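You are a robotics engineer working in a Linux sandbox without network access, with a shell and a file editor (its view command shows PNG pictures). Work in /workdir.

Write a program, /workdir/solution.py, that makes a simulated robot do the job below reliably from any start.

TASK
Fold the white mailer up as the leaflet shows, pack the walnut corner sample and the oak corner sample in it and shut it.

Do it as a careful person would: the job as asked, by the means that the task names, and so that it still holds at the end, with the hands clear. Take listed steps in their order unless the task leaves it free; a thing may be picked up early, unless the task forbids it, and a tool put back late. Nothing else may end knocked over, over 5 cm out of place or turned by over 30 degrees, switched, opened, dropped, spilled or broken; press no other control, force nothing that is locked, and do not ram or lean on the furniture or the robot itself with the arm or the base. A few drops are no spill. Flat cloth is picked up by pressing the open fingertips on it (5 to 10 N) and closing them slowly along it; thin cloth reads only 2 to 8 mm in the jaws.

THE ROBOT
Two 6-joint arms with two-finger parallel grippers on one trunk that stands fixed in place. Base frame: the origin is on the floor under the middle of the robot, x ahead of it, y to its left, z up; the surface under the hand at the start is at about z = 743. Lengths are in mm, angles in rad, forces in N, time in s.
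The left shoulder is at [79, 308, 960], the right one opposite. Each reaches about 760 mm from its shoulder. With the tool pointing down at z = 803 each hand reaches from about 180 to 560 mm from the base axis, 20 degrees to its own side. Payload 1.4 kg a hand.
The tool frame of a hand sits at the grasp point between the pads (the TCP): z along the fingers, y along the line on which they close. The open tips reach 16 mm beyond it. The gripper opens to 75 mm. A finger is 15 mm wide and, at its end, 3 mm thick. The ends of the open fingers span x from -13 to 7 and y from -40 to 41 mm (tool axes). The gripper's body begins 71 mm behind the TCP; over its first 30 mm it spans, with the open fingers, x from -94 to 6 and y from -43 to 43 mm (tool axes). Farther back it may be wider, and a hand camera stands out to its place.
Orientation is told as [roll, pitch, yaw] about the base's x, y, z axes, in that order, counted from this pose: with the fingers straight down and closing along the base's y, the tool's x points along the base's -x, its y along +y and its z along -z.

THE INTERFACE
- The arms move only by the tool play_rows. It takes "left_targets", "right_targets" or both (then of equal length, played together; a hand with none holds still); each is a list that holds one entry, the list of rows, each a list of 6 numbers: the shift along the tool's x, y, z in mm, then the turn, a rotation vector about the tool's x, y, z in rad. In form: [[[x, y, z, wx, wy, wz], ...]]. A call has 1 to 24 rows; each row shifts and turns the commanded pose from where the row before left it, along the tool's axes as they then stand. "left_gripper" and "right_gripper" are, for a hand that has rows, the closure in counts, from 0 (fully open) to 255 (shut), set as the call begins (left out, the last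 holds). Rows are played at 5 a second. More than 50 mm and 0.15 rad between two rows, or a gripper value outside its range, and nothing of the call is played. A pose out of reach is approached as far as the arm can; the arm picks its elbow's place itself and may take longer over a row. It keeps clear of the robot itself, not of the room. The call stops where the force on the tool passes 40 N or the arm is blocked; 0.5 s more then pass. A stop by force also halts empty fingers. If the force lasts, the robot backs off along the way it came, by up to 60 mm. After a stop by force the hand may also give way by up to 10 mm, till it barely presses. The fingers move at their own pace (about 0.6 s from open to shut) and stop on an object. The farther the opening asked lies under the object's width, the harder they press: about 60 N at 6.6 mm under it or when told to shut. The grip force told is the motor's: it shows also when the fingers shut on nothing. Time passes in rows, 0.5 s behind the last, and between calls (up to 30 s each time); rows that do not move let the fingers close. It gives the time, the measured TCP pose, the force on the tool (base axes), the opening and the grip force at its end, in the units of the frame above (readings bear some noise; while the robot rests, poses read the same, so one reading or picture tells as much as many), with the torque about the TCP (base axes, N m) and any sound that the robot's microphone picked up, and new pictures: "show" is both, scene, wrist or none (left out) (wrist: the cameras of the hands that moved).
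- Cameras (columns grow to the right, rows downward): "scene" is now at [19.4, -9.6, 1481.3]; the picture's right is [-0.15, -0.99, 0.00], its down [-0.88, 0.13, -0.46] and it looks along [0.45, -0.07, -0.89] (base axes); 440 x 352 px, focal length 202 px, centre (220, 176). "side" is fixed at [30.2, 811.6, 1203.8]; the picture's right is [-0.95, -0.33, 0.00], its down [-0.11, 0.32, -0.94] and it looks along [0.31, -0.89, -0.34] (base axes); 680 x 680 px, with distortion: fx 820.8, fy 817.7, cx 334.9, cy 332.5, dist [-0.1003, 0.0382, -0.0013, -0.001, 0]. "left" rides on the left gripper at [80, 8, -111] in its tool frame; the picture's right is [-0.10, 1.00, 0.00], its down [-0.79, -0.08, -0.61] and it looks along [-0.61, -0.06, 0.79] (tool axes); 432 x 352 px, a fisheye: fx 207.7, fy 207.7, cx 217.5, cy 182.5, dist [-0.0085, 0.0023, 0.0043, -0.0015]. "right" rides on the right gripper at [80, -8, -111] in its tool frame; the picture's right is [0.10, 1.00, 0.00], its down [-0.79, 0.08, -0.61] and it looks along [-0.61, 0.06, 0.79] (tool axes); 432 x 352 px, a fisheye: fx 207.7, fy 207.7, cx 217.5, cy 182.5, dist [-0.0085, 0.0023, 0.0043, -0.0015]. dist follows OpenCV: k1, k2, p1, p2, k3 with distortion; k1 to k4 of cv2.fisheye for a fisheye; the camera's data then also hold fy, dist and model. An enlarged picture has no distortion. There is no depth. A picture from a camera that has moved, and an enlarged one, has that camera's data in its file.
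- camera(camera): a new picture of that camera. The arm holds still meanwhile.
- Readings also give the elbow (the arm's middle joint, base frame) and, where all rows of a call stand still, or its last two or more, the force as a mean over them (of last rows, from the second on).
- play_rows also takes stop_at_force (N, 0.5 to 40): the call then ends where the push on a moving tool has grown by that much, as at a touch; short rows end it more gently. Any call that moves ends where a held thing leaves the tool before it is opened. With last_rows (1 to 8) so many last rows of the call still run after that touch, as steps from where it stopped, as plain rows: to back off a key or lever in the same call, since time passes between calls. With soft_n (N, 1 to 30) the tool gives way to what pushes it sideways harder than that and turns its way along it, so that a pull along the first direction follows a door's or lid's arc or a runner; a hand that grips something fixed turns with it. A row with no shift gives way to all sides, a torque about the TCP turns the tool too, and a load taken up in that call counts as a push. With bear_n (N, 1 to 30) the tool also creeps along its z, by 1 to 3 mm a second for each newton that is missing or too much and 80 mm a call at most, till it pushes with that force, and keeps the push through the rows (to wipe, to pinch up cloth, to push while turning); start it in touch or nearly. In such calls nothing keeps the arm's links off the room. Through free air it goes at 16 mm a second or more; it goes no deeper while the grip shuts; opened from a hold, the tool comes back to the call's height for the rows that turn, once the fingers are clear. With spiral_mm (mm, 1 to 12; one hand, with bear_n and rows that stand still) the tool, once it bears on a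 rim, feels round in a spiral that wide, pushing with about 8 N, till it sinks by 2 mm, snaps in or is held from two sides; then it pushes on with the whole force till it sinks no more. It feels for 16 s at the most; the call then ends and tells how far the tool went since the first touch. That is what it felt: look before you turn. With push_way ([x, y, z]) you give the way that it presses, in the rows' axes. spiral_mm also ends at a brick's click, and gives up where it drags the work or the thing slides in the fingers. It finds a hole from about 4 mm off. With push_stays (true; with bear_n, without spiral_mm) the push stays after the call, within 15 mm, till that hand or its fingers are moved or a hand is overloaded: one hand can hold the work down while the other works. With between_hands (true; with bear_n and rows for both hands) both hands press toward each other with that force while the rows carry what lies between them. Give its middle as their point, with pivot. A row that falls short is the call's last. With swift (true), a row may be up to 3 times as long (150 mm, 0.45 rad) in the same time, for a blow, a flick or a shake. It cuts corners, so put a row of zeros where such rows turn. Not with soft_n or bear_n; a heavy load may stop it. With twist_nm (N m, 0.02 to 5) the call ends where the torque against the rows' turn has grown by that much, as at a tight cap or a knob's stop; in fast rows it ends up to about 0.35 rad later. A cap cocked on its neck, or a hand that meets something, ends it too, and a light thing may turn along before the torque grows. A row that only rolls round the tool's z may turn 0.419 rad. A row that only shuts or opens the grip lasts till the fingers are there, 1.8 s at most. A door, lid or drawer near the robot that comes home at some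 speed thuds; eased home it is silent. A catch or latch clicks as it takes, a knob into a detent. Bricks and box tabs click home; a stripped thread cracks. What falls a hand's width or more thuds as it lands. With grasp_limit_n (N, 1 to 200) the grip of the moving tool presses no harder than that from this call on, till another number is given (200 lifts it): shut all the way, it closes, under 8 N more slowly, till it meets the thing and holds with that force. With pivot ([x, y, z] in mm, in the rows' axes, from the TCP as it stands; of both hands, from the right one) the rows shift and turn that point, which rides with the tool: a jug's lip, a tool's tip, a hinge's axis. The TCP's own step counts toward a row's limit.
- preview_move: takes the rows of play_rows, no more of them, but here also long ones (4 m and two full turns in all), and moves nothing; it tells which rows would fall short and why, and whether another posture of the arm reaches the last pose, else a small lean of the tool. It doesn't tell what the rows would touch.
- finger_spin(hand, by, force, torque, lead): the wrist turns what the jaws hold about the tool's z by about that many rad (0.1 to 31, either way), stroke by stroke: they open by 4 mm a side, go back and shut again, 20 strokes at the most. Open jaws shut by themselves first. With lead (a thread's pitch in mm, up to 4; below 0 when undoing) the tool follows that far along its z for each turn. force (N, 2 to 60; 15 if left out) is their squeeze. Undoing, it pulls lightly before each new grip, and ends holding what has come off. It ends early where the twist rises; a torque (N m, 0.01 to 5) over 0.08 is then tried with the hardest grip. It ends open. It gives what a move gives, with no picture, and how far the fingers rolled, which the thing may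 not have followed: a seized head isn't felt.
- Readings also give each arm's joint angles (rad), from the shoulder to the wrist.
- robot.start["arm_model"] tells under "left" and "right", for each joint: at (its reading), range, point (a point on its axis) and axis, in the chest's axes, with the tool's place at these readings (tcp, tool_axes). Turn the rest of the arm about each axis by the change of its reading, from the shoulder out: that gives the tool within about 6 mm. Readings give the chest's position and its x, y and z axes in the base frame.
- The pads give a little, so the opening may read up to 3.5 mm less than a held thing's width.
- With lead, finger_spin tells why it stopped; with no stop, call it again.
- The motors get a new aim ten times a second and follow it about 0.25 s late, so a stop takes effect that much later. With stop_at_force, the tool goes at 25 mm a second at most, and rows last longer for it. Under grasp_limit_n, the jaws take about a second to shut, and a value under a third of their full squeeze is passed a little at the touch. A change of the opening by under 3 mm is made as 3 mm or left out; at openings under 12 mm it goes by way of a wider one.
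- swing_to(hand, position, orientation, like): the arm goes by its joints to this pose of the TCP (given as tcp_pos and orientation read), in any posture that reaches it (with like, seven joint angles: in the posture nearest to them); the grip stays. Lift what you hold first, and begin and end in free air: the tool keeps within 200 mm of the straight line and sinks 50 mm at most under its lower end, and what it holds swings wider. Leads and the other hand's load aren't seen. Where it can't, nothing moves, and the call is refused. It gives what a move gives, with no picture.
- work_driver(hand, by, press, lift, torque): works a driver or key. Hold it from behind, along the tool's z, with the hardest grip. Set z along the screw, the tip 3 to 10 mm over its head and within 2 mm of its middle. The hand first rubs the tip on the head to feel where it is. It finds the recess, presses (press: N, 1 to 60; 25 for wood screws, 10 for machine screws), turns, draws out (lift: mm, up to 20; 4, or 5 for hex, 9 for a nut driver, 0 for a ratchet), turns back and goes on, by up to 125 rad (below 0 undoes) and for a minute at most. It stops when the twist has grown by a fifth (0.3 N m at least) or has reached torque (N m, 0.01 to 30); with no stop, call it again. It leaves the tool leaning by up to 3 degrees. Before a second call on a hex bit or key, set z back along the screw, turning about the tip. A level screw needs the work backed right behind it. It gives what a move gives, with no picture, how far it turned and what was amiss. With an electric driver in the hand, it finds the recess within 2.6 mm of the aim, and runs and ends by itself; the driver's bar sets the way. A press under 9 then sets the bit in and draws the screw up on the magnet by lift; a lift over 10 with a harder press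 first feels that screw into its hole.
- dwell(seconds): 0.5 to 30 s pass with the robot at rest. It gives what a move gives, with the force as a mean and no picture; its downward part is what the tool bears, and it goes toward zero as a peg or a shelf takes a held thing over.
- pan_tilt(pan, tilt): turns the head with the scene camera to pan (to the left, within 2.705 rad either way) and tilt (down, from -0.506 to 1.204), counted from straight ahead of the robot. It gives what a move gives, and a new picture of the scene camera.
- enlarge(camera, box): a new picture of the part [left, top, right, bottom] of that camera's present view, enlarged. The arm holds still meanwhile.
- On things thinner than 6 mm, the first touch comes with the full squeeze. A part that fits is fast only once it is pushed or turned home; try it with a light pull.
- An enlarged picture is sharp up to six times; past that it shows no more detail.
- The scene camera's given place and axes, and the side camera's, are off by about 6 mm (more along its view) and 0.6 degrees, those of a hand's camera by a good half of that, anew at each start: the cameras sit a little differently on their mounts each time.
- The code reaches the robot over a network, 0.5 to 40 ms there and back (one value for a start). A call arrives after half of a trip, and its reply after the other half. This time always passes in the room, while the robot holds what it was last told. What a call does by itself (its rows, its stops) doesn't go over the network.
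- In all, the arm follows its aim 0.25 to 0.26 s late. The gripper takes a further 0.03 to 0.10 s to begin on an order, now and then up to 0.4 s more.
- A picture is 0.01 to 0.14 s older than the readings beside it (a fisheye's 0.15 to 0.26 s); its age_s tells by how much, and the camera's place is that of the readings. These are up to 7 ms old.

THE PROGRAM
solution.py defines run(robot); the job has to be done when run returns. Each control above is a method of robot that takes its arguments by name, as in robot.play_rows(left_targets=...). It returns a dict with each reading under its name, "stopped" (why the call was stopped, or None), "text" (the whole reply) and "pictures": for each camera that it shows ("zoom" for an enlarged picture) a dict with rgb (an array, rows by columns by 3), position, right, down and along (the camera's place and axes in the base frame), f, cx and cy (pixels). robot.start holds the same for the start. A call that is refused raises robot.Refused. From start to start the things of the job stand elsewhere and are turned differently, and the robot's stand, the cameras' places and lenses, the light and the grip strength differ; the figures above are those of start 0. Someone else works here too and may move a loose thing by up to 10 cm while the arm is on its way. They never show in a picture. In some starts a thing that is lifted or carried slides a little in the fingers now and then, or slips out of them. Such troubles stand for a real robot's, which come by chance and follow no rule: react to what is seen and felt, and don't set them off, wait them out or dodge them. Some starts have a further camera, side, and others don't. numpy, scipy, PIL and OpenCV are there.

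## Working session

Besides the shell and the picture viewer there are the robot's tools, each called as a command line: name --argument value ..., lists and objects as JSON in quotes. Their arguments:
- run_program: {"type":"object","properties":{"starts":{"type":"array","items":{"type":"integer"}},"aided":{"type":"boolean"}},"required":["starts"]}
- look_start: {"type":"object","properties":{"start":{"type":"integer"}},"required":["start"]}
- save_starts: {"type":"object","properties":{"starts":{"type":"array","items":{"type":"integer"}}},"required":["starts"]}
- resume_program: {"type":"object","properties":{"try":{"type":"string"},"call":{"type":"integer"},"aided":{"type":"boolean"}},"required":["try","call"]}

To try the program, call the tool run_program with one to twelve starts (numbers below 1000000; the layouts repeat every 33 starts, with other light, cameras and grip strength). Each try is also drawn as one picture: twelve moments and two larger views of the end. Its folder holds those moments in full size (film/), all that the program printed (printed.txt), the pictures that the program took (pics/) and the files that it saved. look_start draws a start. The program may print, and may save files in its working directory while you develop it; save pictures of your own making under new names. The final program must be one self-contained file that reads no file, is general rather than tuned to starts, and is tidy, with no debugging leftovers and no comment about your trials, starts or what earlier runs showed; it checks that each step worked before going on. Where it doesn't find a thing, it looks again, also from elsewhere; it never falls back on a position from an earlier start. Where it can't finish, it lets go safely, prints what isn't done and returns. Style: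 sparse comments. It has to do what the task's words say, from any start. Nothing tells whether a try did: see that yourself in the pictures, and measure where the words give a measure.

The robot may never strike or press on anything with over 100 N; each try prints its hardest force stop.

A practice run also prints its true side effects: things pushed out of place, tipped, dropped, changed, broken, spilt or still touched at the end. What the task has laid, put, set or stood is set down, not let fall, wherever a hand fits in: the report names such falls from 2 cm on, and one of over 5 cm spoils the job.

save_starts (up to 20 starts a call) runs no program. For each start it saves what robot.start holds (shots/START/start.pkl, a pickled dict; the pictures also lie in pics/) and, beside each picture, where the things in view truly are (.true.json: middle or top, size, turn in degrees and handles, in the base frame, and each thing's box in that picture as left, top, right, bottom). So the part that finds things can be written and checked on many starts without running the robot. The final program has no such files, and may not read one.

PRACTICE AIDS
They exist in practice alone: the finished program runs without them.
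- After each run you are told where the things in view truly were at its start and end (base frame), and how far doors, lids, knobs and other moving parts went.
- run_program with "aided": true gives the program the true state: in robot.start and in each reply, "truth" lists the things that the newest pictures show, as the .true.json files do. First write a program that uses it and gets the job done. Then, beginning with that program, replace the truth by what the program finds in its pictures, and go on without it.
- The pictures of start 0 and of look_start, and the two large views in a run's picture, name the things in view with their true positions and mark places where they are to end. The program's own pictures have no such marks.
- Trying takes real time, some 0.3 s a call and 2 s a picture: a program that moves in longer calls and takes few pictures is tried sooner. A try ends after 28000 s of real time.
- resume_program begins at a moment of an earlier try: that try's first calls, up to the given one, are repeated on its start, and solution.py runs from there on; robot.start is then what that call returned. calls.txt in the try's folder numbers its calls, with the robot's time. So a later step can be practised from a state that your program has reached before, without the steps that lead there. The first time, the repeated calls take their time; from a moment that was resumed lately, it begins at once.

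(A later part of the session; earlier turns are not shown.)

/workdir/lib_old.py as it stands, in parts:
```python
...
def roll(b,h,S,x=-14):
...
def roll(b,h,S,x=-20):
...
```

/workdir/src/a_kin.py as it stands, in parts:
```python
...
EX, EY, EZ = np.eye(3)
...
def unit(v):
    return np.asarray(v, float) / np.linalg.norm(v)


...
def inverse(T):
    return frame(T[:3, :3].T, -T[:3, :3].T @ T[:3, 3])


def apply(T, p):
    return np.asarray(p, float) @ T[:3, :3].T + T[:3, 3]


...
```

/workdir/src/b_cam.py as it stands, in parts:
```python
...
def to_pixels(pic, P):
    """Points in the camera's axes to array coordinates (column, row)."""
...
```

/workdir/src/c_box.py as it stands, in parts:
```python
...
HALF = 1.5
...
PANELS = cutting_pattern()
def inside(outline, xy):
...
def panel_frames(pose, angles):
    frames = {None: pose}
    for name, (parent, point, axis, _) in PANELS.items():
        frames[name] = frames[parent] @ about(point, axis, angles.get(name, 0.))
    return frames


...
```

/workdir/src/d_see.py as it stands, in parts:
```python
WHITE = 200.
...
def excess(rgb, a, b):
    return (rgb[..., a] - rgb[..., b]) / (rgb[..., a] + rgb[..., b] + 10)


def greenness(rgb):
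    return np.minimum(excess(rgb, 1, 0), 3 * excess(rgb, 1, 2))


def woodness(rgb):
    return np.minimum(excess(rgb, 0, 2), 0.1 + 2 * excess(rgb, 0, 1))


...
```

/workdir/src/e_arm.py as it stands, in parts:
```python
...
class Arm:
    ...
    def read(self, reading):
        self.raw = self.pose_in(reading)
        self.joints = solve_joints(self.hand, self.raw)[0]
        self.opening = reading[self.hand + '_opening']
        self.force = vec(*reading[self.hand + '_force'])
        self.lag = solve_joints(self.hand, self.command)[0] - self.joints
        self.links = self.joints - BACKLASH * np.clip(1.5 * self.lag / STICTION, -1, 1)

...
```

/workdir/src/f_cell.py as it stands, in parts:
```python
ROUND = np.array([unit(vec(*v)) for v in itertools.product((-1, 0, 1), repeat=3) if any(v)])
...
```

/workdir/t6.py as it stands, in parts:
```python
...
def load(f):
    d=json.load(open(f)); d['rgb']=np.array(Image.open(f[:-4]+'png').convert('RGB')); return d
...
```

```bash
cd /workdir && cat src/g_fold.py
```

```text
# Rolling a side: angles of its two creases, the fingers' places on the inner and outer wall, push inward and down.
# The upper crease is folded first and fully, else the tabs would hang over their slots.
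ROLL = ((3, 18, 13, 36, 3, 1), (20, 25, 12, 33, 6.5, 3), (45, 28, 11, 29, 7, 8), (75, 28, 10, 25, 5, 14),
        (100, 28, 10, 23, 3, 21), (100, 36, 20, 25, 2, 8), (100, 42, 32, 26, 2, 6), (100, 48, 40, 22, 2, 5),
        (92, 58, 50, 14, 1, 3))


def crease_moment(width, angle):
    return width * (0.6 + 0.003 * angle)


def outward(panel):
    return np.cross(EZ, PANELS[panel][2])


def across(out, lean, side, flip):
    """Jaws that close along `out`; the wrist leans by `lean` toward `out` and by `side` toward the camera."""
    heading = deg(np.arctan2(out[1], out[0])) + 90 * flip
    return turn(np.cross(EZ, out) * rad(lean)) @ tool_axes(heading, side, heading + 180)


def backed(T, by):
    return T @ frame(None, (0, 0, -by))


def outer_pad(R, out, opening):
    """The lowest corner of the pad that lies toward `out`, in the tool's axes."""
    return vec(np.clip(-40 * R[2, 0], -6, 6), opening / 2 * np.sign(R[:, 1] @ out), 16)


class Folder(Bench):
    """The single folds. Places and directions are in the axes of the mailer's base."""

    def spot(self, panel, point, angles=None):
        return apply(panel_frames(np.eye(4), {**self.angles, **(angles or {})})[panel], point)

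    def at(self, place, R, point=TIP):
        return self.box @ frame(R, vec(*place) - R @ point)

    def way(self, direction):
        return np.asarray(direction, float) @ self.box[:3, :3].T

    def where(self, hand, point=TIP):
        return apply(inverse(self.box) @ self.arms[hand].pose, point)

    def reach(self, hand, T, over, opening, within=None):
        self.travel(hand, T, self.table + over - 16, opening)
        if within:
            self.settle(hand, within=within)

    def stroke(self, hand, pose, force, steps, speed=50., **options):
        return self.move({hand: [pose(t) for t in steps]}, speed, {hand: self.way([force(t) for t in steps])}, **options)

    def press(self, hand, place, R, over, force=20.):
        self.arms[hand].point = TIP
        T = self.at((*place, 0)[:3], R)
        if self.arms[hand].push.any() and span(T, self.arms[hand].goal) < 10:
            return
        self.reach(hand, shifted(T, 14 * EZ), over, 0, 2)
        self.move({hand: shifted(T, EZ)}, 20)
        self.move({}, pushes={hand: -force * EZ})

    def hold_base(self, hand):
        s = SIDE[hand]
        self.press(hand, (-8, 52 * s), tool_axes(-90 * s, 24, 112 * s), 120)

    def lift_off(self, hand, by=(0, 0, 60)):
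        self.move({}, pushes={hand: NO_PUSH})
        self.move({hand: shifted(self.arms[hand].goal, self.way(by))}, 100)

    def stand_by(self, hand):
        s = SIDE[hand]
        if self.arms[hand].push.any():
            self.move({}, pushes={hand: NO_PUSH})
        self.travel(hand, self.at((-30, 230 * s, 130), tool_axes(-90 * s, 22, 90 * s)), self.table + 95)

    def pry(self, hand, panel, edge, flip, side, angle, squeeze=9, weight=19.):
        """One finger stands behind the crease; the other takes the flat panel by its edge and tips it up."""
        arm, out = self.arms[hand], outward(panel)
        R = across(out, 3, side, flip)
        pad, edge = outer_pad(R, out, 75), vec(*edge, -HALF) + 3.5 * out
        arm.point = pad * (1, 0, 1)
        self.reach(hand, self.at(edge + 8 * EZ, R, pad), 60, 75, 1.5)
        self.move({hand: self.at(edge - 1.5 * EZ, R, pad)}, 20)
        self.move({}, pushes={hand: -8 * EZ})
        self.grip({hand: 64})
        heel = pad * (1, -arm.opening / 75, 1)
        arm.point = heel * (1, 0.75, 1)
        self.move({}, pushes={hand: -weight * EZ})
        r = self.grip({hand: 35}, grasp_limit_n=squeeze)
        LOG('pry', self.where(hand, heel * (1, -1, 1)) - edge + 3.5 * out, arm.opening, r[hand + '_grasp_force'])
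        if arm.opening < 50:
            return
        arm.point = heel
        self.move({hand: [self.at(self.where(hand, heel), across(out, -t, side, flip), heel) for t in (0, angle / 2, angle)]}, 35)
        LOG('tilted', arm.opening)

    def end_pry(self, hand, panel):
        self.grip({hand: 75})
        T = shifted(self.arms[hand].goal, self.way(25 * EZ + 4 * outward(panel)))
        self.move({hand: [T, shifted(T, 25 * EZ)]}, 60, {hand: [NO_PUSH] * 2})

    def pry_side(self, hand):
        s = SIDE[hand]
        self.pry(hand, hand + ' inner', (-10, END_Y * s), -s, 0, 42)
        self.end_pry(hand, hand + ' inner')

    def pry_front(self):
        self.pry('left', 'front', (-129.7, 50), 1, 20, 32, 9, 21)
        self.end_pry('left', 'front')

    def fold_front(self):
        """A pad lifts the loosened wall by its edge and bends it far over, since it springs back."""
        arm, edge, begin = self.arms['left'], vec(-129.7, 62, -HALF), self.angles['front']

        def pose(t, off=0.):
            place = (self.spot('front', edge, {'front': t}) - 13 * EZ if t < 85 else
                     self.spot('front', edge + 13 * EX, {'front': t}))
            R = across(-EX, np.interp(t, (30, 60, 90, 150), (6, 12, 4, -8)), 18, 1)
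            return self.at((place[0] - off, place[1], max(place[2], 0.5)), R, arm.point)

        def force(t):
            return vec(np.interp(t, (10, 30, 60, 85, 140), (9, 7.5, 5, 3.8, 2.5)), 0, np.interp(t, (30, 90, 140), (1, 0, -4)))

        R = across(-EX, 0, 18, 1)
        arm.point = outer_pad(R, -EX, 64)
        self.reach('left', shifted(pose(begin, 8), 20 * EZ), 70, 64, 2)
        self.move({'left': [pose(begin, 8), pose(begin, -1)]}, 25)
        self.move({}, pushes={'left': self.way(force(begin))})
        self.stroke('left', pose, force, np.linspace(begin, max(begin, 75), 8)[1:], 40)
        SEE(self, 'left', 75)
        arm.point = outer_pad(R, -EX, 25)
        self.stroke('left', pose, force, (84, 92, 100, 110, 120, 130, 140, 148), 40, openings={'left': 25})
        SEE(self, 'left', 'front peak')
        self.robot.dwell(seconds=10)
        self.stroke('left', pose, lambda t: force(t) * (t - 90) / 70, (135, 120, 105, 95), 40)
        self.move({'left': [pose(85), pose(72), pose(65, 6)]}, 15, {'left': [NO_PUSH] * 3})
        self.lift_off('left')

    def pin(self, t, y=None, off=0.):
        """The shut left fingers, lying under the lid while the back wall stands at t."""
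        def by(angles, values):
            return np.interp(t, angles, values)
        point = (by((30, 70), (186, 172)), y or by((10, 28), (128, 84)), by((28, 80), (-22, -3)) - off)
        R = tool_axes(by((30, 90), (8, -5)), by((10, 28, 50, 130), (57, 80, 78, 70)), by((30, 90), (98, 85)))
        return self.at(self.spot('back', point, {'back': t}), R, vec(6, 0, 16))

    def pry_wing(self):
        self.pry('left', 'left wing', (205, 151.3), -1, 22, 29, 8, 20)
        self.end_pry('left', 'left wing')

    def slip_under_lid(self):
        """The left fingers get under the lid by way of the loosened wing."""
        self.arms['left'].point = vec(6, 0, 16)
        self.reach('left', self.pin(11, 175), 120, 0, 3)
        self.move({'left': self.pin(11, 138)}, 50)
        SEE(self, 'left', 'under')
        self.move({'left': [self.pin(17, 132), self.pin(22, 110), self.pin(26)]}, 50,
                  {'left': self.way([(0, 0, 1), (0, -3, 1.5), (0, -3, 1.5)])})
        SEE(self, 'left', 'taken')

    def reach_under_lid(self):
        t = self.angles['back']
        self.arms['left'].point = vec(6, 0, 16)
        self.reach('left', self.pin(t, 190, 8), 0, 0, 3)
        self.move({'left': [self.pin(t, 84, 8), self.pin(t)]}, 60)

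    def push_back(self, end):
        begin = self.angles['back']

        def force(t):
            return vec(-np.sin(rad(t)), 0, np.cos(rad(t))) * np.interp(t - begin, (0, 30), (1, 2.4))
        self.stroke('left', self.pin, force, np.linspace(begin, end, 10)[1:])
        SEE(self, 'left', 'back peak')

    def loosen_back(self):
        self.push_back(88)
        self.move({'left': [self.pin(t) for t in (70, 55, 42)]}, 80, {'left': NO_PUSH})
        self.lift_off('right')

    def fold_back(self):
        self.push_back(146)
        self.robot.dwell(seconds=10)
        self.move({'left': [self.pin(t) for t in (130, 115, 100, 88)]}, 40, {'left': NO_PUSH})
        self.move({'left': [self.pin(80), self.pin(70)]}, 12)
        self.move({'left': [self.pin(62, 84, 10), self.pin(62, 190, 10)]}, 100)

    def pinch_pose(self, hand, panel, point, lean, angles, flip=1):
        """The jaws on both faces of a flap of the raised lid, coming from the side."""
        s, self.arms[hand].point = SIDE[hand], TIP
        R = turn(EY * np.pi / 2) @ tool_axes(-90 * s * flip, lean, 90 * s)
        return panel_frames(self.box, {**self.angles, **angles})[panel] @ frame(R, vec(*point, 0) - R @ TIP)

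    def pinch(self, hand, T, opening=60):
        self.reach(hand, backed(T, 60), 0, opening)
        self.move({hand: T}, 60)
        self.settle(hand, within=3)
        self.grip({hand: 0})

    def straighten_wing(self, hand):
        """A wing that leans inward would catch the side wall."""
        panel = hand + ' wing'
        bent, back, flat = (self.pinch_pose(hand, panel, (205, 122 * SIDE[hand]), 60, {panel: t}) for t in (self.angles[panel], -17, -4))
        self.pinch(hand, bent)
        self.move({hand: back}, 40)
        SEE(self, hand, 'wing back', (50, 0, 130))
        self.move({hand: flat}, 40, openings={hand: 40})
        self.move({hand: backed(flat, 60)}, 80)

    def fold_ear(self, hand, wall):
        s, name, arm = SIDE[hand], f'{hand} {wall} ear', self.arms[hand]
        arm.point = vec(-7, 0, 16)

        def pose(t, off=0.):
            place = self.spot(name, (96 if wall == 'back' else -96, 155 * s, -4 - off), {name: t})
            toward = np.interp(t, (0, 40), (108, 132)) if wall == 'back' else 95
            return self.at(place, tool_axes(-(71 + toward / 4) * s, np.interp(t, (20, 80), (55, 44)), toward * s), arm.point)

        def force(t):
            return panel_frames(np.eye(4), {**self.angles, name: t})[name][:3, 2] * crease_moment(57, t) / 50

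        begin = self.angles.get(name, 0)
        self.reach(hand, shifted(pose(begin, 16), self.way((0, 25 * s, 50))), 130, 0)
        self.move({hand: pose(begin, 16)}, 80)
        self.stroke(hand, pose, force, [*np.linspace(begin, 150, 10), 135, 115, 100])
        self.move({hand: [pose(85), pose(70)]}, 15, {hand: [NO_PUSH] * 2})
        self.move({hand: shifted(pose(70, 10), 70 * EZ)}, 100)

    def ear_jaws(self, hand, y, z):
        self.arms[hand].point = vec(-22, 0, -6)
        return self.at((0, y * SIDE[hand], z), tool_axes(90 * SIDE[hand], 52, 90 * SIDE[hand]), self.arms[hand].point)

    def straddle_ears(self, hand):
        s = SIDE[hand]
        corners = np.array([self.spot(f'{hand} {wall} ear', (x, 150 * s, 0)) for wall, x in (('front', -121), ('back', 121))])
        y, z = s * corners[:, 1].mean(), corners[:, 2].max()
        self.reach(hand, self.ear_jaws(hand, y, z + 14), 130, 75, 2.5)
        self.move({hand: self.ear_jaws(hand, y, z - 3)}, 20, {hand: -3 * EZ})
        SEE(self, hand, 'on')

    def clamp_ears(self, hand, *openings):
        """The jaws draw the two ears of one side together and down, which holds both walls upright."""
        for opening in openings:
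            T = self.ear_jaws(hand, np.interp(opening, (30, 32, 62), (86, 92, 112)), 42 + opening / 3)
            self.move({hand: T}, 20, {hand: -8 * EZ}, {hand: opening})
            SEE(self, hand, opening, (20, 0, 30))

    def side_pose(self, hand, y, z, lean, point=TIP):
        s = SIDE[hand]
        return self.at((-18, s * y, z), across(s * EY, lean, np.interp(lean, (20, 50, 75), (20, 16, 8)), -s), point)

    def behind_side(self, hand, t):
        radius, a = np.interp(t, (0, 15, 80), (88, 50, 54)), rad(t)
        return self.side_pose(hand, WALL_Y + radius * np.cos(a) + 3 * np.sin(a),
                              max(4, radius * np.sin(a) - 6 * np.cos(a)), np.interp(t, (10, 40), (62, 78)))

    def raise_side(self, hand, begin):
        def force(t):
            return vec(0, -SIDE[hand] * 2.5, 1.5 * np.cos(rad(t))) * min(1, (t - begin) / 15)
        self.stroke(hand, lambda t: self.behind_side(hand, t), force, np.linspace(begin, 90, 7), 35)
        SEE(self, hand, 'raised', (0, 100 * SIDE[hand], 50))

    def side_jaws(self, hand, top, inner, along, height):
        s, angles = SIDE[hand], {hand + ' outer': 90, hand + ' top': top, hand + ' inner': inner}
        tips = self.spot(hand + ' inner', (0, s * (INNER_Y + along), -HALF), angles), vec(0, s * (WALL_Y + HALF), height)
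        span, middle = tips[0] - tips[1], np.mean(tips, 0)
        return self.side_pose(hand, s * middle[1], middle[2], deg(np.arctan2(span[2], -s * span[1]))), np.linalg.norm(span)

    def straddle_side(self, hand):
        T, opening = self.side_jaws(hand, *ROLL[0][:4])
        self.move({hand: shifted(T, self.way(12 * SIDE[hand] * EY))}, 40, {hand: NO_PUSH})
        self.grip({hand: opening})

    def roll_side(self, hand, rows=ROLL):
        """One finger stays on the outer wall; the other wipes the inner wall over and down."""
        for *shape, inward, down in rows:
            T, opening = self.side_jaws(hand, *shape)
            self.move({hand: T}, 35, {hand: self.way((0, -SIDE[hand] * inward, -down))}, {hand: opening}, grasp_limit_n=20)
            SEE(self, hand, f'{shape[:2]}', (0, 100 * SIDE[hand], 50))

    def squeeze_side(self, hand):
        """The tabs scrape over the base; tilting the shut jaws then draws them into the slots."""
        out, other = self.way((0, SIDE[hand], 0)), self.arms[OTHER[hand]]
        hold, opening = other.push, other.opening
        self.move({hand: self.side_pose(hand, 97, 13, -8)}, 20, {hand: 2 * out}, {hand: 34})
        for lean in (-15, -22):
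            self.move({hand: self.side_pose(hand, 103, 14, -3)}, 20, {hand: 3 * out}, {hand: 0}, grasp_limit_n=200)
            SIDES(self, hand, 'squeezed')
            self.move({}, pushes={other.hand: hold / 4}, openings={other.hand: opening + 5})
            self.move({hand: self.side_pose(hand, 105, 50, lean, vec(-13, 0, -18))}, 20, {hand: 0.8 * lean * EZ})
            SIDES(self, hand, 'tilted')
            self.move({}, pushes={hand: -5 * EZ, other.hand: hold}, openings={other.hand: opening})
            self.move({hand: self.side_pose(hand, 105, 20, 0)}, 40, {hand: NO_PUSH}, {hand: 45})
            SIDES(self, hand, 'open')

    def seat_side(self, hand):
        self.heard = ''
        self.angles.update({hand + ' outer': 90, hand + ' top': 90, hand + ' inner': 90})
        for _ in range(4):
            self.squeeze_side(hand)
            if 'click' in self.heard or DRY:
                self.angles.update(front=89, back=89)
                self.lift_off(hand)
                return
            self.roll_side(hand, ROLL[:4:-1] + ROLL[4:])
        raise Trouble('the tabs did not click')

    def spread_ears(self, hand):
        """The jaws pass between the two ears and open, which bends both far over."""
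        s, arm = SIDE[hand], self.arms[hand]
        arm.point, R = vec(6, 0, 0), turn(-EY * rad(9)) @ tool_axes(90 * s, 10, 90 * s)

        def go(y, opening, speed, push=0.):
            self.move({hand: self.at((1, s * y, 35), R, arm.point)}, speed, {hand: self.way((0, -s * push, 0))}, {hand: opening})
            SEE(self, hand, y)
        self.reach(hand, self.at((1, s * 140, 35), R, arm.point), 90, 36, 2.5)
        for step in ((85, 36, 50, 3), (70, 55, 30, 3), (52, 75, 30, 2), (70, 75, 20), (85, 55, 15), (130, 40, 15)):
            go(*step)

    def back_lid(self, hand):
        """Presses the base down, with the wrist as a stop before the upright lid."""
        self.press(hand, (-18, 30 * SIDE[hand]), tool_axes(0, 19, 180), 85, 8)
        self.lean_on_base(hand, 10, 20)

    def lean_on_base(self, hand, lean, force):
        T = self.at(apply(inverse(self.box) @ self.arms[hand].goal, TIP), tool_axes(0, lean, 180))
        self.move({hand: T}, 40, {hand: -force * EZ})

    def flap_pose(self, hand, panel, t, opening, off=0.):
        """The jaws astride a wing's crease, with the front pad's end on the wing."""
        s = SIDE[hand]
        R, point = tool_axes(90 * s, 55, 90 * s), (203, 135 * s, -HALF - off)
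        self.arms[hand].point = vec(3, -np.sign(R[0, 1]) * opening / 2, 16)
        return self.at(self.spot(panel, point, {panel: t}), R, self.arms[hand].point)

    def squeeze_flap(self, hand, panel, push):
        for t in (130, 150, 175):
            opening = 42 * np.sin(rad(t)) + 2 if t < 170 else 0
            self.move({hand: self.flap_pose(hand, panel, t, max(opening, 8))}, 30,
                      {hand: self.way(push) * (175 - t) / 50}, {hand: opening})
            SEE(self, hand, t, (50, 0, 130))

    def free_flap(self, hand, panel):
        for t, opening in ((150, 26), (130, 44), (110, 64), (85, 75)):
            self.move({hand: self.flap_pose(hand, panel, t, opening)}, 20, {hand: NO_PUSH}, {hand: opening})
            SEE(self, hand, t, (50, 0, 130))
        self.move({hand: backed(self.arms[hand].goal, 50)}, 80)

    def fold_wing(self, hand):
        panel = hand + ' wing'
        begin = self.angles.get(panel, 0)

        def force(t):
            return 2.2 * vec(-np.cos(rad(t - 10)), -SIDE[hand] * np.sin(rad(t - 10)), 0)

        T = self.flap_pose(hand, panel, begin, 58, 18)
        self.reach(hand, backed(T, 50), 0, 58)
        self.move({hand: T}, 80)
        self.stroke(hand, lambda t: self.flap_pose(hand, panel, t, 58), force, np.linspace(begin, 112, 8)[1:])
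        self.squeeze_flap(hand, panel, (0, -2 * SIDE[hand], 0))

    def fold_tuck(self, hand):
        """One hand pinches the tuck flap and turns it till it slopes down; the other can then take it over."""
        begin = vec(self.angles['lid'], self.angles['tuck'])
        end, lean = vec(np.clip(begin[0] + 7, 8, 25), 102), np.interp(begin.sum(), (0, 70), (79, 89))

        def pose(lid, tuck):
            return self.pinch_pose(hand, 'tuck', (290, 73 * SIDE[hand]), lean, {'lid': lid, 'tuck': tuck}, -1)

        self.pinch(hand, pose(*begin), np.interp(begin[1], (0, 70), (50, 22)))
        self.move({}, pushes={hand: -7 * EZ})
        self.move({hand: [pose(*angles) for angles in np.linspace(begin, end, 10)[1:]]}, 80)
        self.angles.update(lid=end[0], tuck=end[1])
        SEE(self, hand, 'twist', (50, 0, 130))

    def lid_jaws(self, hand, lid, tuck, on_tuck, gap=0.):
        """The jaws astride the edge where lid and tuck flap meet: pose and opening."""
        s, angles = SIDE[hand], {'lid': lid, 'tuck': tuck}
        tips = (self.spot('lid', (TUCK_X - np.interp(lid, (0, 60), (max(10, tuck - 102), 36)), 20 * s, -HALF - gap), angles),
                self.spot('tuck', (TUCK_X + on_tuck, 20 * s, -HALF), angles))
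        span = tips[0] - tips[1]
        R = turn(-EY * np.arctan2(span[2], span[0])) @ tool_axes(-87 * s, np.interp(lid, (0, 50), (62, 40)), 95 * s)
        self.arms[hand].point = vec(5, 0, 16)
        return self.at(np.mean(tips, 0), R, self.arms[hand].point), np.linalg.norm(span)

    def take_over(self, hand):
        other, lid, tuck = OTHER[hand], self.angles['lid'], self.angles['tuck']
        T, opening = self.lid_jaws(hand, lid, tuck, 42, 8)
        self.reach(hand, shifted(T, 25 * EZ), 0, opening, 2.5)
        self.move({hand: T}, 20, {hand: -5 * EZ})
        SEE(self, hand, 'on', (50, 0, 130))
        free = shifted(self.arms[other].goal, -7 * panel_frames(self.box, self.angles)['tuck'][:3, 2])
        self.move({other: free}, 20, {other: NO_PUSH}, {other: 19})
        SEE(self, other, 'open', (50, 0, 130))
        self.move({other: backed(free, 60)}, 80)
        SEE(self, hand, 'taken', (50, 0, 130))
        self.stand_by(other)

    def lid_lag(self, hand):
        """By how many degrees about the lid's crease the hand trails its aim."""
        arm, hinge = self.arms[hand], self.spot('back', (LID_X, 0, 0))
        aim, now = (apply(inverse(self.box) @ T, arm.point) - hinge for T in (arm.goal, arm.pose))
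        return deg(np.arctan2(-aim[0], aim[2]) - np.arctan2(-now[0], now[2]))

    def swing_lid(self, hand, *lids, extra=0.):
        for lid in lids:
            T, opening = self.lid_jaws(hand, lid, 123, 37)
            self.move({hand: T}, 40, {hand: -(np.interp(lid, (0, 60), (6, 2)) + extra) * EZ}, {hand: opening})
            SEE(self, hand, f'{lid:.0f} lag {self.lid_lag(hand):.0f}', (0, 0, 100))

    def shut_lid(self, hand):
        """The jaws keep the tuck flap bent till its edge is behind the front wall, and then let it out."""
        self.swing_lid(hand, *np.linspace(self.angles['lid'], 60, 5), 70)
        for extra in (2, 4, 6):
            if self.lid_lag(hand) > 2:
                self.swing_lid(hand, 70, extra=extra)
        if self.lid_lag(hand) > 15:
            self.swing_lid(hand, 40, 15, -10, -25)
            self.angles.update(lid=5, tuck=65)
        else:
            for lid, tuck, along in ((74, 116, 30), (77, 100, 24), (80, 75, 20), (84, 40, 18), (90, 10, 16)):
                T, opening = self.lid_jaws(hand, lid, tuck, along)
                self.move({hand: T}, 30, {hand: -4 * EZ}, {hand: opening})
                SEE(self, hand, lid, (0, 0, 60))
            self.move({}, pushes={hand: -9 * EZ})
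            SEE(self, hand, 'home', (0, 0, 60))
            self.angles.update(lid=90, tuck=90)
        self.move({hand: shifted(self.arms[hand].goal, 25 * EZ)}, 30, {hand: NO_PUSH}, {hand: 75})
        self.lift_off(hand, (0, 0, 45))
```

```bash
cd /workdir && cat off.py; cat > v0.py <<'E'
import pickle,glob,sys,numpy as np,cv2
fs=sorted(glob.glob(f'runs/{sys.argv[1]}/look_*.pkl'))
sel=[fs[int(i)] for i in sys.argv[2:]]
ims=[]
for f in sel:
    d=pickle.load(open(f,'rb')); im=d['pic']['rgb'][...,::-1].copy(); print(f,im.shape,round(d['pic']['f']),d['stage'])
    im=cv2.resize(im,(660,528),interpolation=cv2.INTER_CUBIC); cv2.putText(im,f[-8:-4],(3,18),0,.6,(0,255,255),1); ims.append(im)
while len(ims)%3: ims.append(0*ims[0])
cv2.imwrite('m.png',np.vstack([np.hstack(ims[i:i+3]) for i in range(0,len(ims),3)]))
E
python3 v0.py 109_start4 3 4 8 9 13 18
```

```text
# offline bench: python3 -i / exec(open('off.py').read())
import glob,os
_src=''.join(open(f).read() for f in sorted(glob.glob('/workdir/src/[a-y]_*.py')))+open('/workdir/dev.py').read().replace("open('log.txt','w')","__import__('sys').stdout")+open('/workdir/lib0.py').read()
exec(compile(_src,'src','exec'))
class _R: start={}; Refused=Exception
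b=start(_R()); b.box=flat_pose(400,0,b.box[2,3],0)
for a in b.arms.values(): a.opening=0
runs/109_start4/look_0223.pkl (352, 440, 3) 630 loosen the left wing
runs/109_start4/look_0241.pkl (352, 440, 3) 630 loosen the front wall
runs/109_start4/look_0303.pkl (352, 440, 3) 630 raise the back wall
runs/109_start4/look_0314.pkl (352, 440, 3) 630 raise the back wall
runs/109_start4/look_0354.pkl (352, 440, 3) 630 turn the left ears in
runs/109_start4/look_0421.pkl (352, 440, 3) 665 lock the left side
```

View /workdir/m.png

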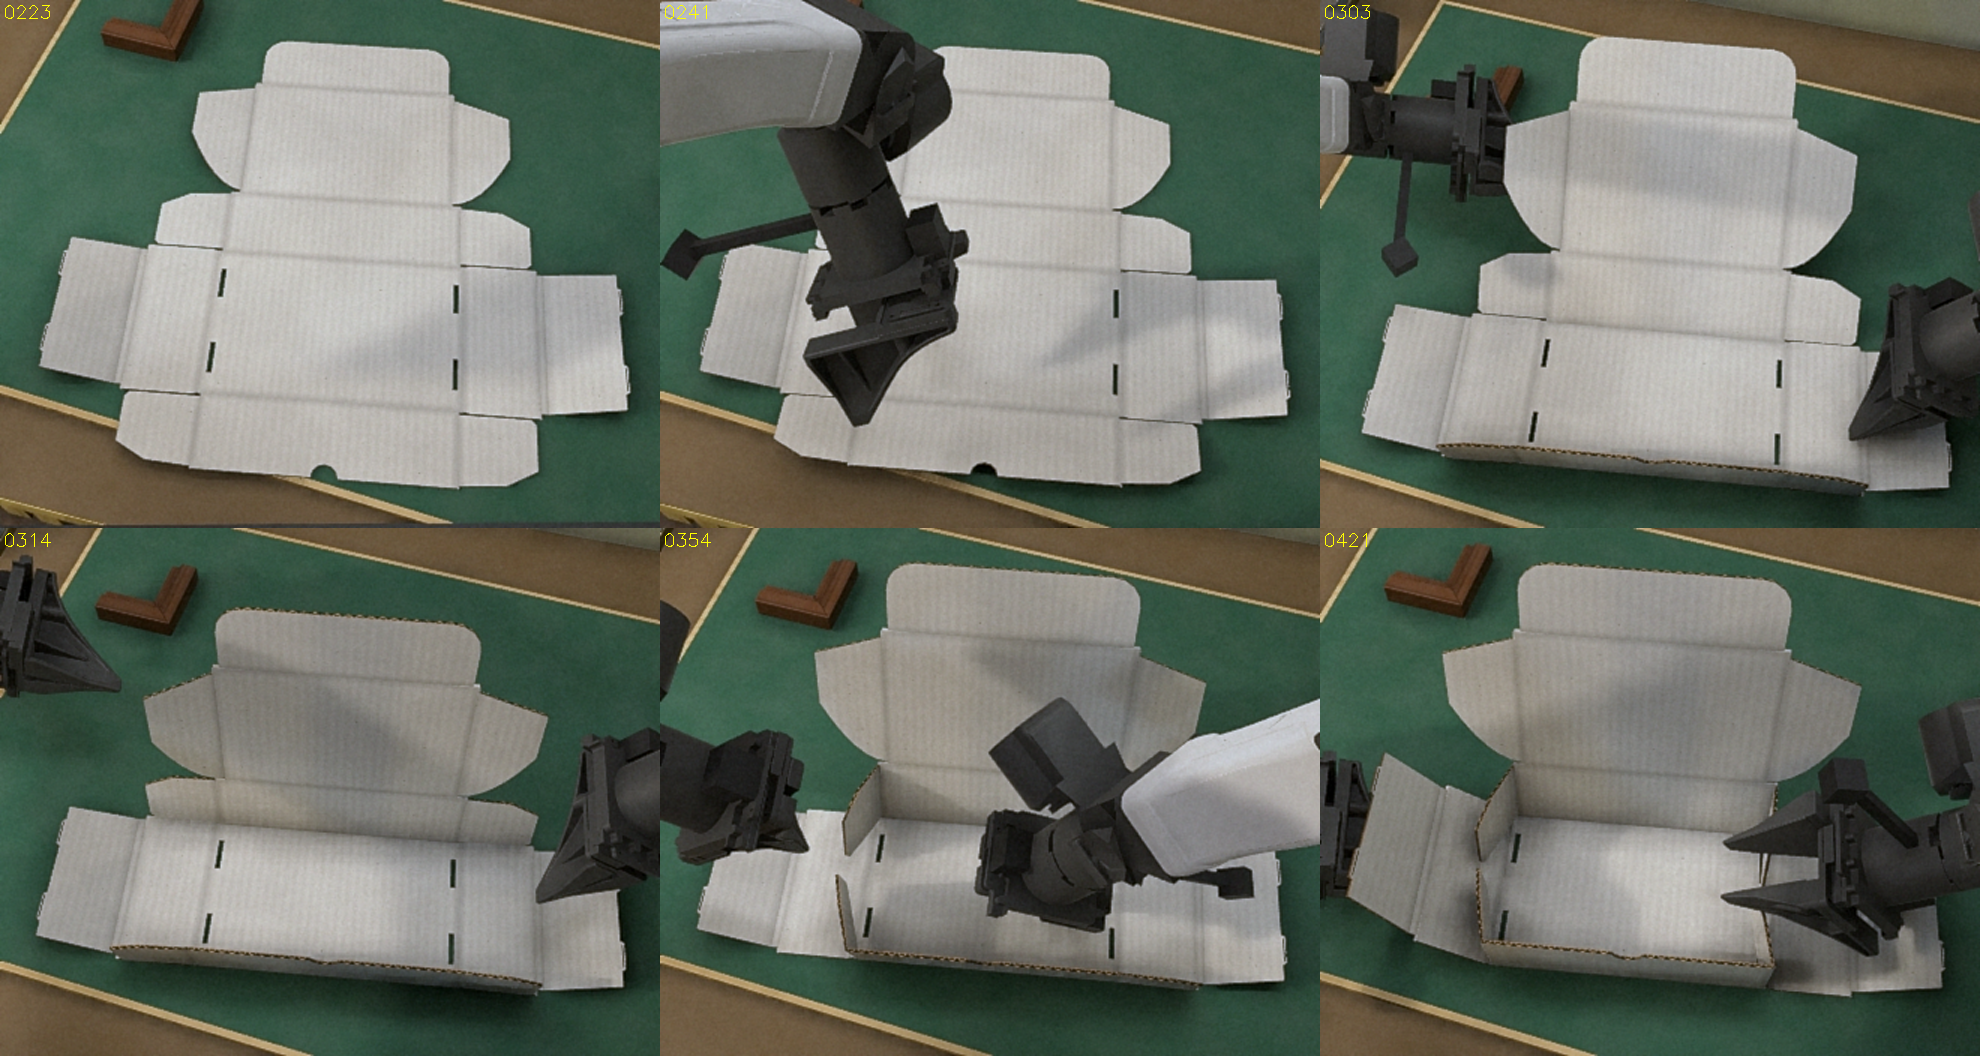

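```bash
cd /workdir && python3 v0.py 109_start4 19 21 23 25 30 31
```

```text
runs/109_start4/look_0431.pkl (352, 440, 3) 747 lock the left side
runs/109_start4/look_0508.pkl (352, 440, 3) 747 lock the right side
runs/109_start4/look_0525.pkl (352, 440, 3) 779 lock the right side
runs/109_start4/look_0608.pkl (352, 440, 3) 805 fold the right wing
runs/109_start4/look_0731.pkl (352, 440, 3) 805 pack the samples
runs/109_start4/look_0788.pkl (352, 440, 3) 980 shut the lid
```

View /workdir/m.png

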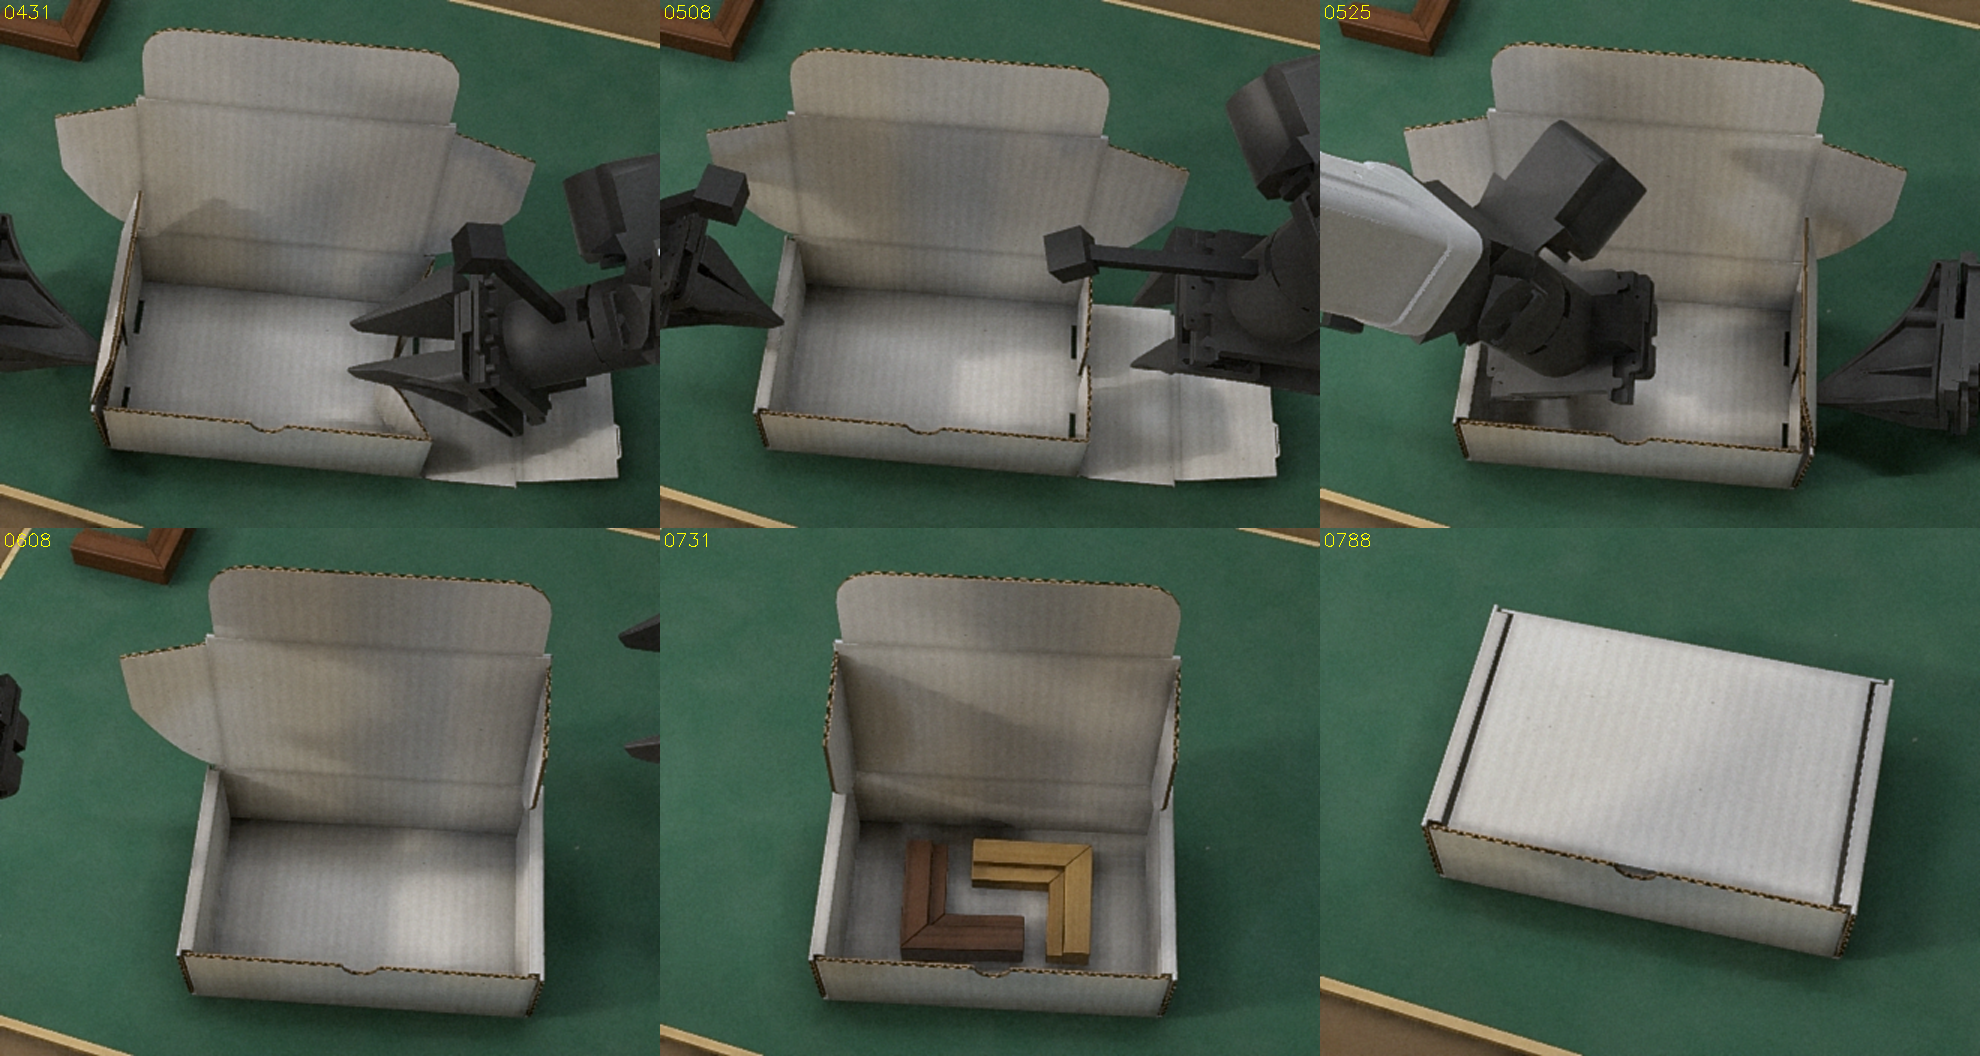

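```bash
cd /workdir && sed -n 1,62p src/a_kin.py; grep -n "def parts" -A14 src/e_arm.py; cat > v1.py <<'E'
import pickle,glob,numpy as np,collections
fs=sorted(glob.glob('runs/*/look_*.pkl')); print(len(fs))
D=collections.defaultdict(list); t=[]
for f in fs:
    d=pickle.load(open(f,'rb')); t.append(d.get('tilt'))
    for k,v in d['fresh'].items(): D[k].append(v-d['prior'][1][k])
for k,v in D.items(): print(k,len(v),np.percentile(v,(0,2,10,50,90,98,100)).round())
print(collections.Counter(t))
E
python3 v1.py
```

```text
import itertools
import re

import cv2
import numpy as np
from scipy.optimize import least_squares
from scipy.spatial import cKDTree
from scipy.spatial.transform import Rotation

SIDE = {'left': 1, 'right': -1}
OTHER = {'left': 'right', 'right': 'left'}
EX, EY, EZ = np.eye(3)
DOWN = np.diag([-1., 1., -1.])
rad, deg = np.radians, np.degrees


class Trouble(Exception):
    pass


def vec(*a):
    return np.array(a, float)


def unit(v):
    return np.asarray(v, float) / np.linalg.norm(v)


def wrap(a):
    return (a + 180) % 360 - 180


def turn(v):
    return cv2.Rodrigues(np.asarray(v, float))[0]


def turn_vector(R):
    return Rotation.from_matrix(R).as_rotvec()


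def frame(R=None, p=(0, 0, 0)):
    T = np.eye(4)
    if R is not None:
        T[:3, :3] = R
    T[:3, 3] = p
    return T


def inverse(T):
    return frame(T[:3, :3].T, -T[:3, :3].T @ T[:3, 3])


def apply(T, p):
    return np.asarray(p, float) @ T[:3, :3].T + T[:3, 3]


def about(point, axis, degrees):
    R = turn(np.asarray(axis, float) * rad(degrees))
    return frame(R, point - R @ point)


def shifted(T, d):
131:    def parts(self):
132-        """The arm as it stands, as sets of balls whose hulls cover it."""
133-        skin, balls = hand_skin(self.opening), self.balls(self.pose)
134-        hand = np.c_[apply(self.pose, skin), np.zeros(len(skin))]
135-        joints = np.c_[apply(self.base(self.errors), chain(self.hand, self.joints)[1]), [48] * 6]
136-        fingers = [hand[(skin[:, 2] > -68) & (s * skin[:, 1] >= 0)] for s in (1, -1)]
137-        rod = np.c_[balls[[9, 12], :3], (8, 8)]
138-        return fingers + [hand[skin[:, 2] < -68], rod, balls[12:13], balls[9:11], balls[[10, 13]], balls[[10, 14]],
139-                          joints[1:3], joints[2:4]]
140-
141-    def calibrate(self, views):
142-        """views: link angles with the camera pose that was seen there. Returns each view's miss in mm."""
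143-        def misses(errors):
144-            out = []
145-            for j, camera in views:
462
right outer 389 [-2. -2. -0.  0.  0.  2.  2.]
right top 382 [-9. -3. -0.  0.  0.  1.  3.]
right inner 335 [-5. -4. -0.  0.  0.  1.  8.]
right front ear 402 [-50. -43.  -1.   0.   0.  24.  43.]
left inner 373 [-71. -18.  -1.   0.   0.   2.   6.]
left outer 389 [-60.  -8.  -0.   0.   0.   1.   3.]
left top 390 [-48.  -6.  -0.   0.   0.   2.  11.]
left back ear 360 [-90. -21.  -3.   0.   0.  18.  21.]
left front ear 372 [-20. -18.  -1.   0.   0.  16.  18.]
right back ear 296 [-75. -42.  -1.   0.   3.  25.  45.]
front 270 [-70. -10.  -5.   0.   1.   3.   4.]
back 287 [-90. -21.  -9.   0.   0.   4.  39.]
left wing 224 [-18.  -4.  -3.   0.   5.  13.  66.]
right wing 214 [-9. -0.  0.  0.  0.  1.  9.]
lid 207 [-86.  -7.  -1.   0.   1.   2.  10.]
tuck 58 [-45.  -7.  -0.   0.   0.   1.  26.]
Counter({0: 412, 1: 23, 5: 10, 3: 6, 4: 5, 2: 3, 6: 1, 8: 1, 9: 1})
```

```bash
cd /workdir && cat > src/d_shape.py <<'E'
def card_evidence(rgb, unknown):
    """How much each pixel looks like the card's white face, and how much like one of its brown cut edges."""
    rgb = cv2.GaussianBlur(rgb, (0, 0), 0.8)
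    tint = np.maximum(greenness(rgb) / 0.085, woodness(rgb) / 0.15)
    face = np.clip(2 - 2 * tint, -1, 1)
    face = np.minimum(face, np.clip(rgb.max(-1) / (0.1 * WHITE) - 3.3, 0, 1) * ~unknown)
    blue = rgb[..., 2]
    around = cv2.morphologyEx(blue, cv2.MORPH_CLOSE, np.ones((9, 9)))
    line = np.clip((around - blue) / (0.4 * around + 10) - 0.35, -1, 1) * ~unknown
    return face, line


OUTLINES = [panel[3] for panel in PANELS.values()]
CUT_EDGES = []
for outline in OUTLINES:
    ends = np.stack([outline, np.roll(outline, -1, 0)], 1)
    normals = np.array([np.cross(EZ, unit(b - a)) for a, b in ends])
    cut = ~np.any([inside(other, ends.mean(1) + 0.5 * normals) for other in OUTLINES], 0)
    CUT_EDGES.append((ends[cut], normals[cut]))


def drawn(pic, view, angles):
    """The mailer as a camera would see it: 1 for its faces, 2 for its cut edges."""
    image, frames = np.zeros(pic['rgb'].shape[:2], np.uint8), panel_frames(view, angles)
    layers = [(np.linalg.norm(apply(frames[name], outline.mean(0))) + 999 * (name == 'base'), frames[name], outline, cut)
              for name, outline, cut in zip(PANELS, OUTLINES, CUT_EDGES)]
    for _, T, outline, (ends, normals) in sorted(layers, key=lambda layer: -layer[0]):
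        eye = -T[:3, 3] @ T[:3, :3]
        facing = normals @ unit(eye - outline[0]) > 0.4
        uv = np.int32(16 * to_pixels(pic, apply(T, np.r_[outline + np.sign(eye[2]) * HALF * EZ, ends[facing].reshape(-1, 3)])))
        cv2.fillPoly(image, [uv[:len(outline)]], 1, shift=4)
        cv2.polylines(image, uv[len(outline):].reshape(-1, 2, 2), False, 2, shift=4)
    return image


E
cat > v2.py <<'E'
exec(open('off.py').read())
def load(f):
    d=pickle.load(open(f,'rb')); pic=d['pic']; pic['rgb']=np.float32(pic['rgb'])
    mask, view = np.zeros(pic['rgb'].shape[:2], np.uint8), inverse(d['head'])
    for part in d['parts']:
        points = apply(view, part[:, :3])[:, None] + (part[:, 3] + 8)[:, None, None] * ROUND
        cv2.fillConvexPoly(mask, cv2.convexHull(np.int32(np.round(to_pixels(pic, points.reshape(-1, 3))))), 1)
    d['mask']=mask>0; d['true']={**d['prior'][1],**d['fresh']}
    return d
def overlay(d,box,ang):
    pic=d['pic']; L=drawn(pic,inverse(d['head'])@box,ang); im=np.uint8(np.clip(pic['rgb'],0,255)).copy()
    im[d['mask']]=im[d['mask']]*.75+(0,0,60)
    im[(L>0)&(cv2.erode(np.uint8(L>0),np.ones((3,3)))==0)]=(255,0,255); im[L==2]=(255,0,0); return im
if __name__=='__main__':
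    rows=[]
    for f in sys.argv[1:]:
        d=load(sorted(glob.glob('runs/%s/look_*.pkl'%f.split(':')[0]))[int(f.split(':')[1])]); F,Ln=card_evidence(d['pic']['rgb'],d['mask'])
        g=lambda a:np.uint8(np.dstack([127+127*a]*3))
        rows.append(np.vstack([overlay(d,d['box'],d['true']),g(F),g(Ln)]))
    cv2.imwrite('m.png',np.hstack(rows)[...,::-1])
E
python3 v2.py 108_start2:13 108_start6:19 108_start7:27 109_start10:4
```

```text
(no output)
```

View /workdir/m.png

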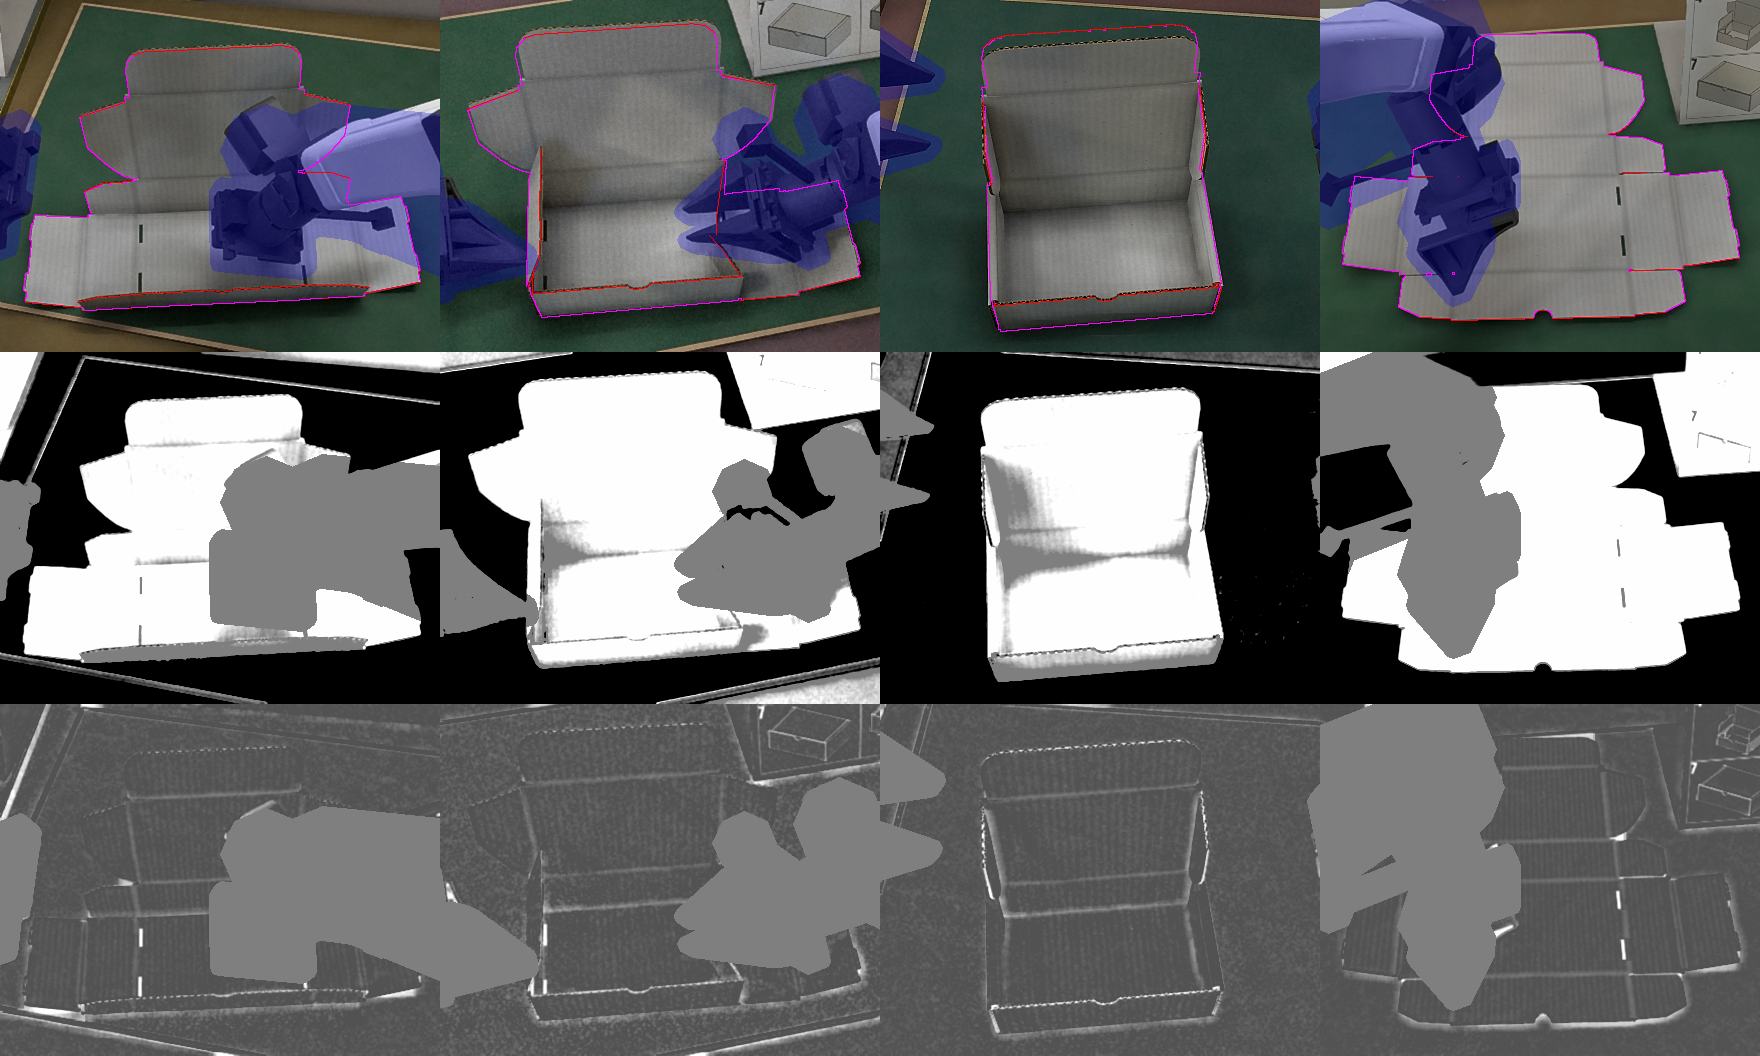

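```bash
cd /workdir && cat > v3.py <<'E'
__name__='x'; exec(open('v2.py').read())
rows=[]
for f in sys.argv[1:]:
    d=load(sorted(glob.glob('runs/%s/look_*.pkl'%f.split(':')[0]))[int(f.split(':')[1])]); rgb=d['pic']['rgb']
    G=lambda a,s:cv2.GaussianBlur(a,(0,0),s)
    w=excess(G(rgb,1),0,2); A=(w-cv2.morphologyEx(w,cv2.MORPH_OPEN,np.ones((9,9))))/0.15
    l=np.log(rgb.mean(-1)+10); B=np.sqrt(np.maximum(cv2.cornerMinEigenVal(l,3),0))/0.08
    c=lambda a:cv2.resize(a[130:345,30:250],None,fx=2,fy=2,interpolation=cv2.INTER_NEAREST)
    g=lambda a:np.uint8(np.dstack([np.clip(255*a,0,255)]*3))
    rows.append(np.vstack([c(np.uint8(np.clip(1.4*rgb,0,255))),c(g(A)),c(g(B))]))
cv2.imwrite('m.png',np.hstack(rows)[...,::-1])
E
python3 v3.py 108_start2:19 108_start6:18 108_start7:18 109_start10:15
```

```text
(no output)
```

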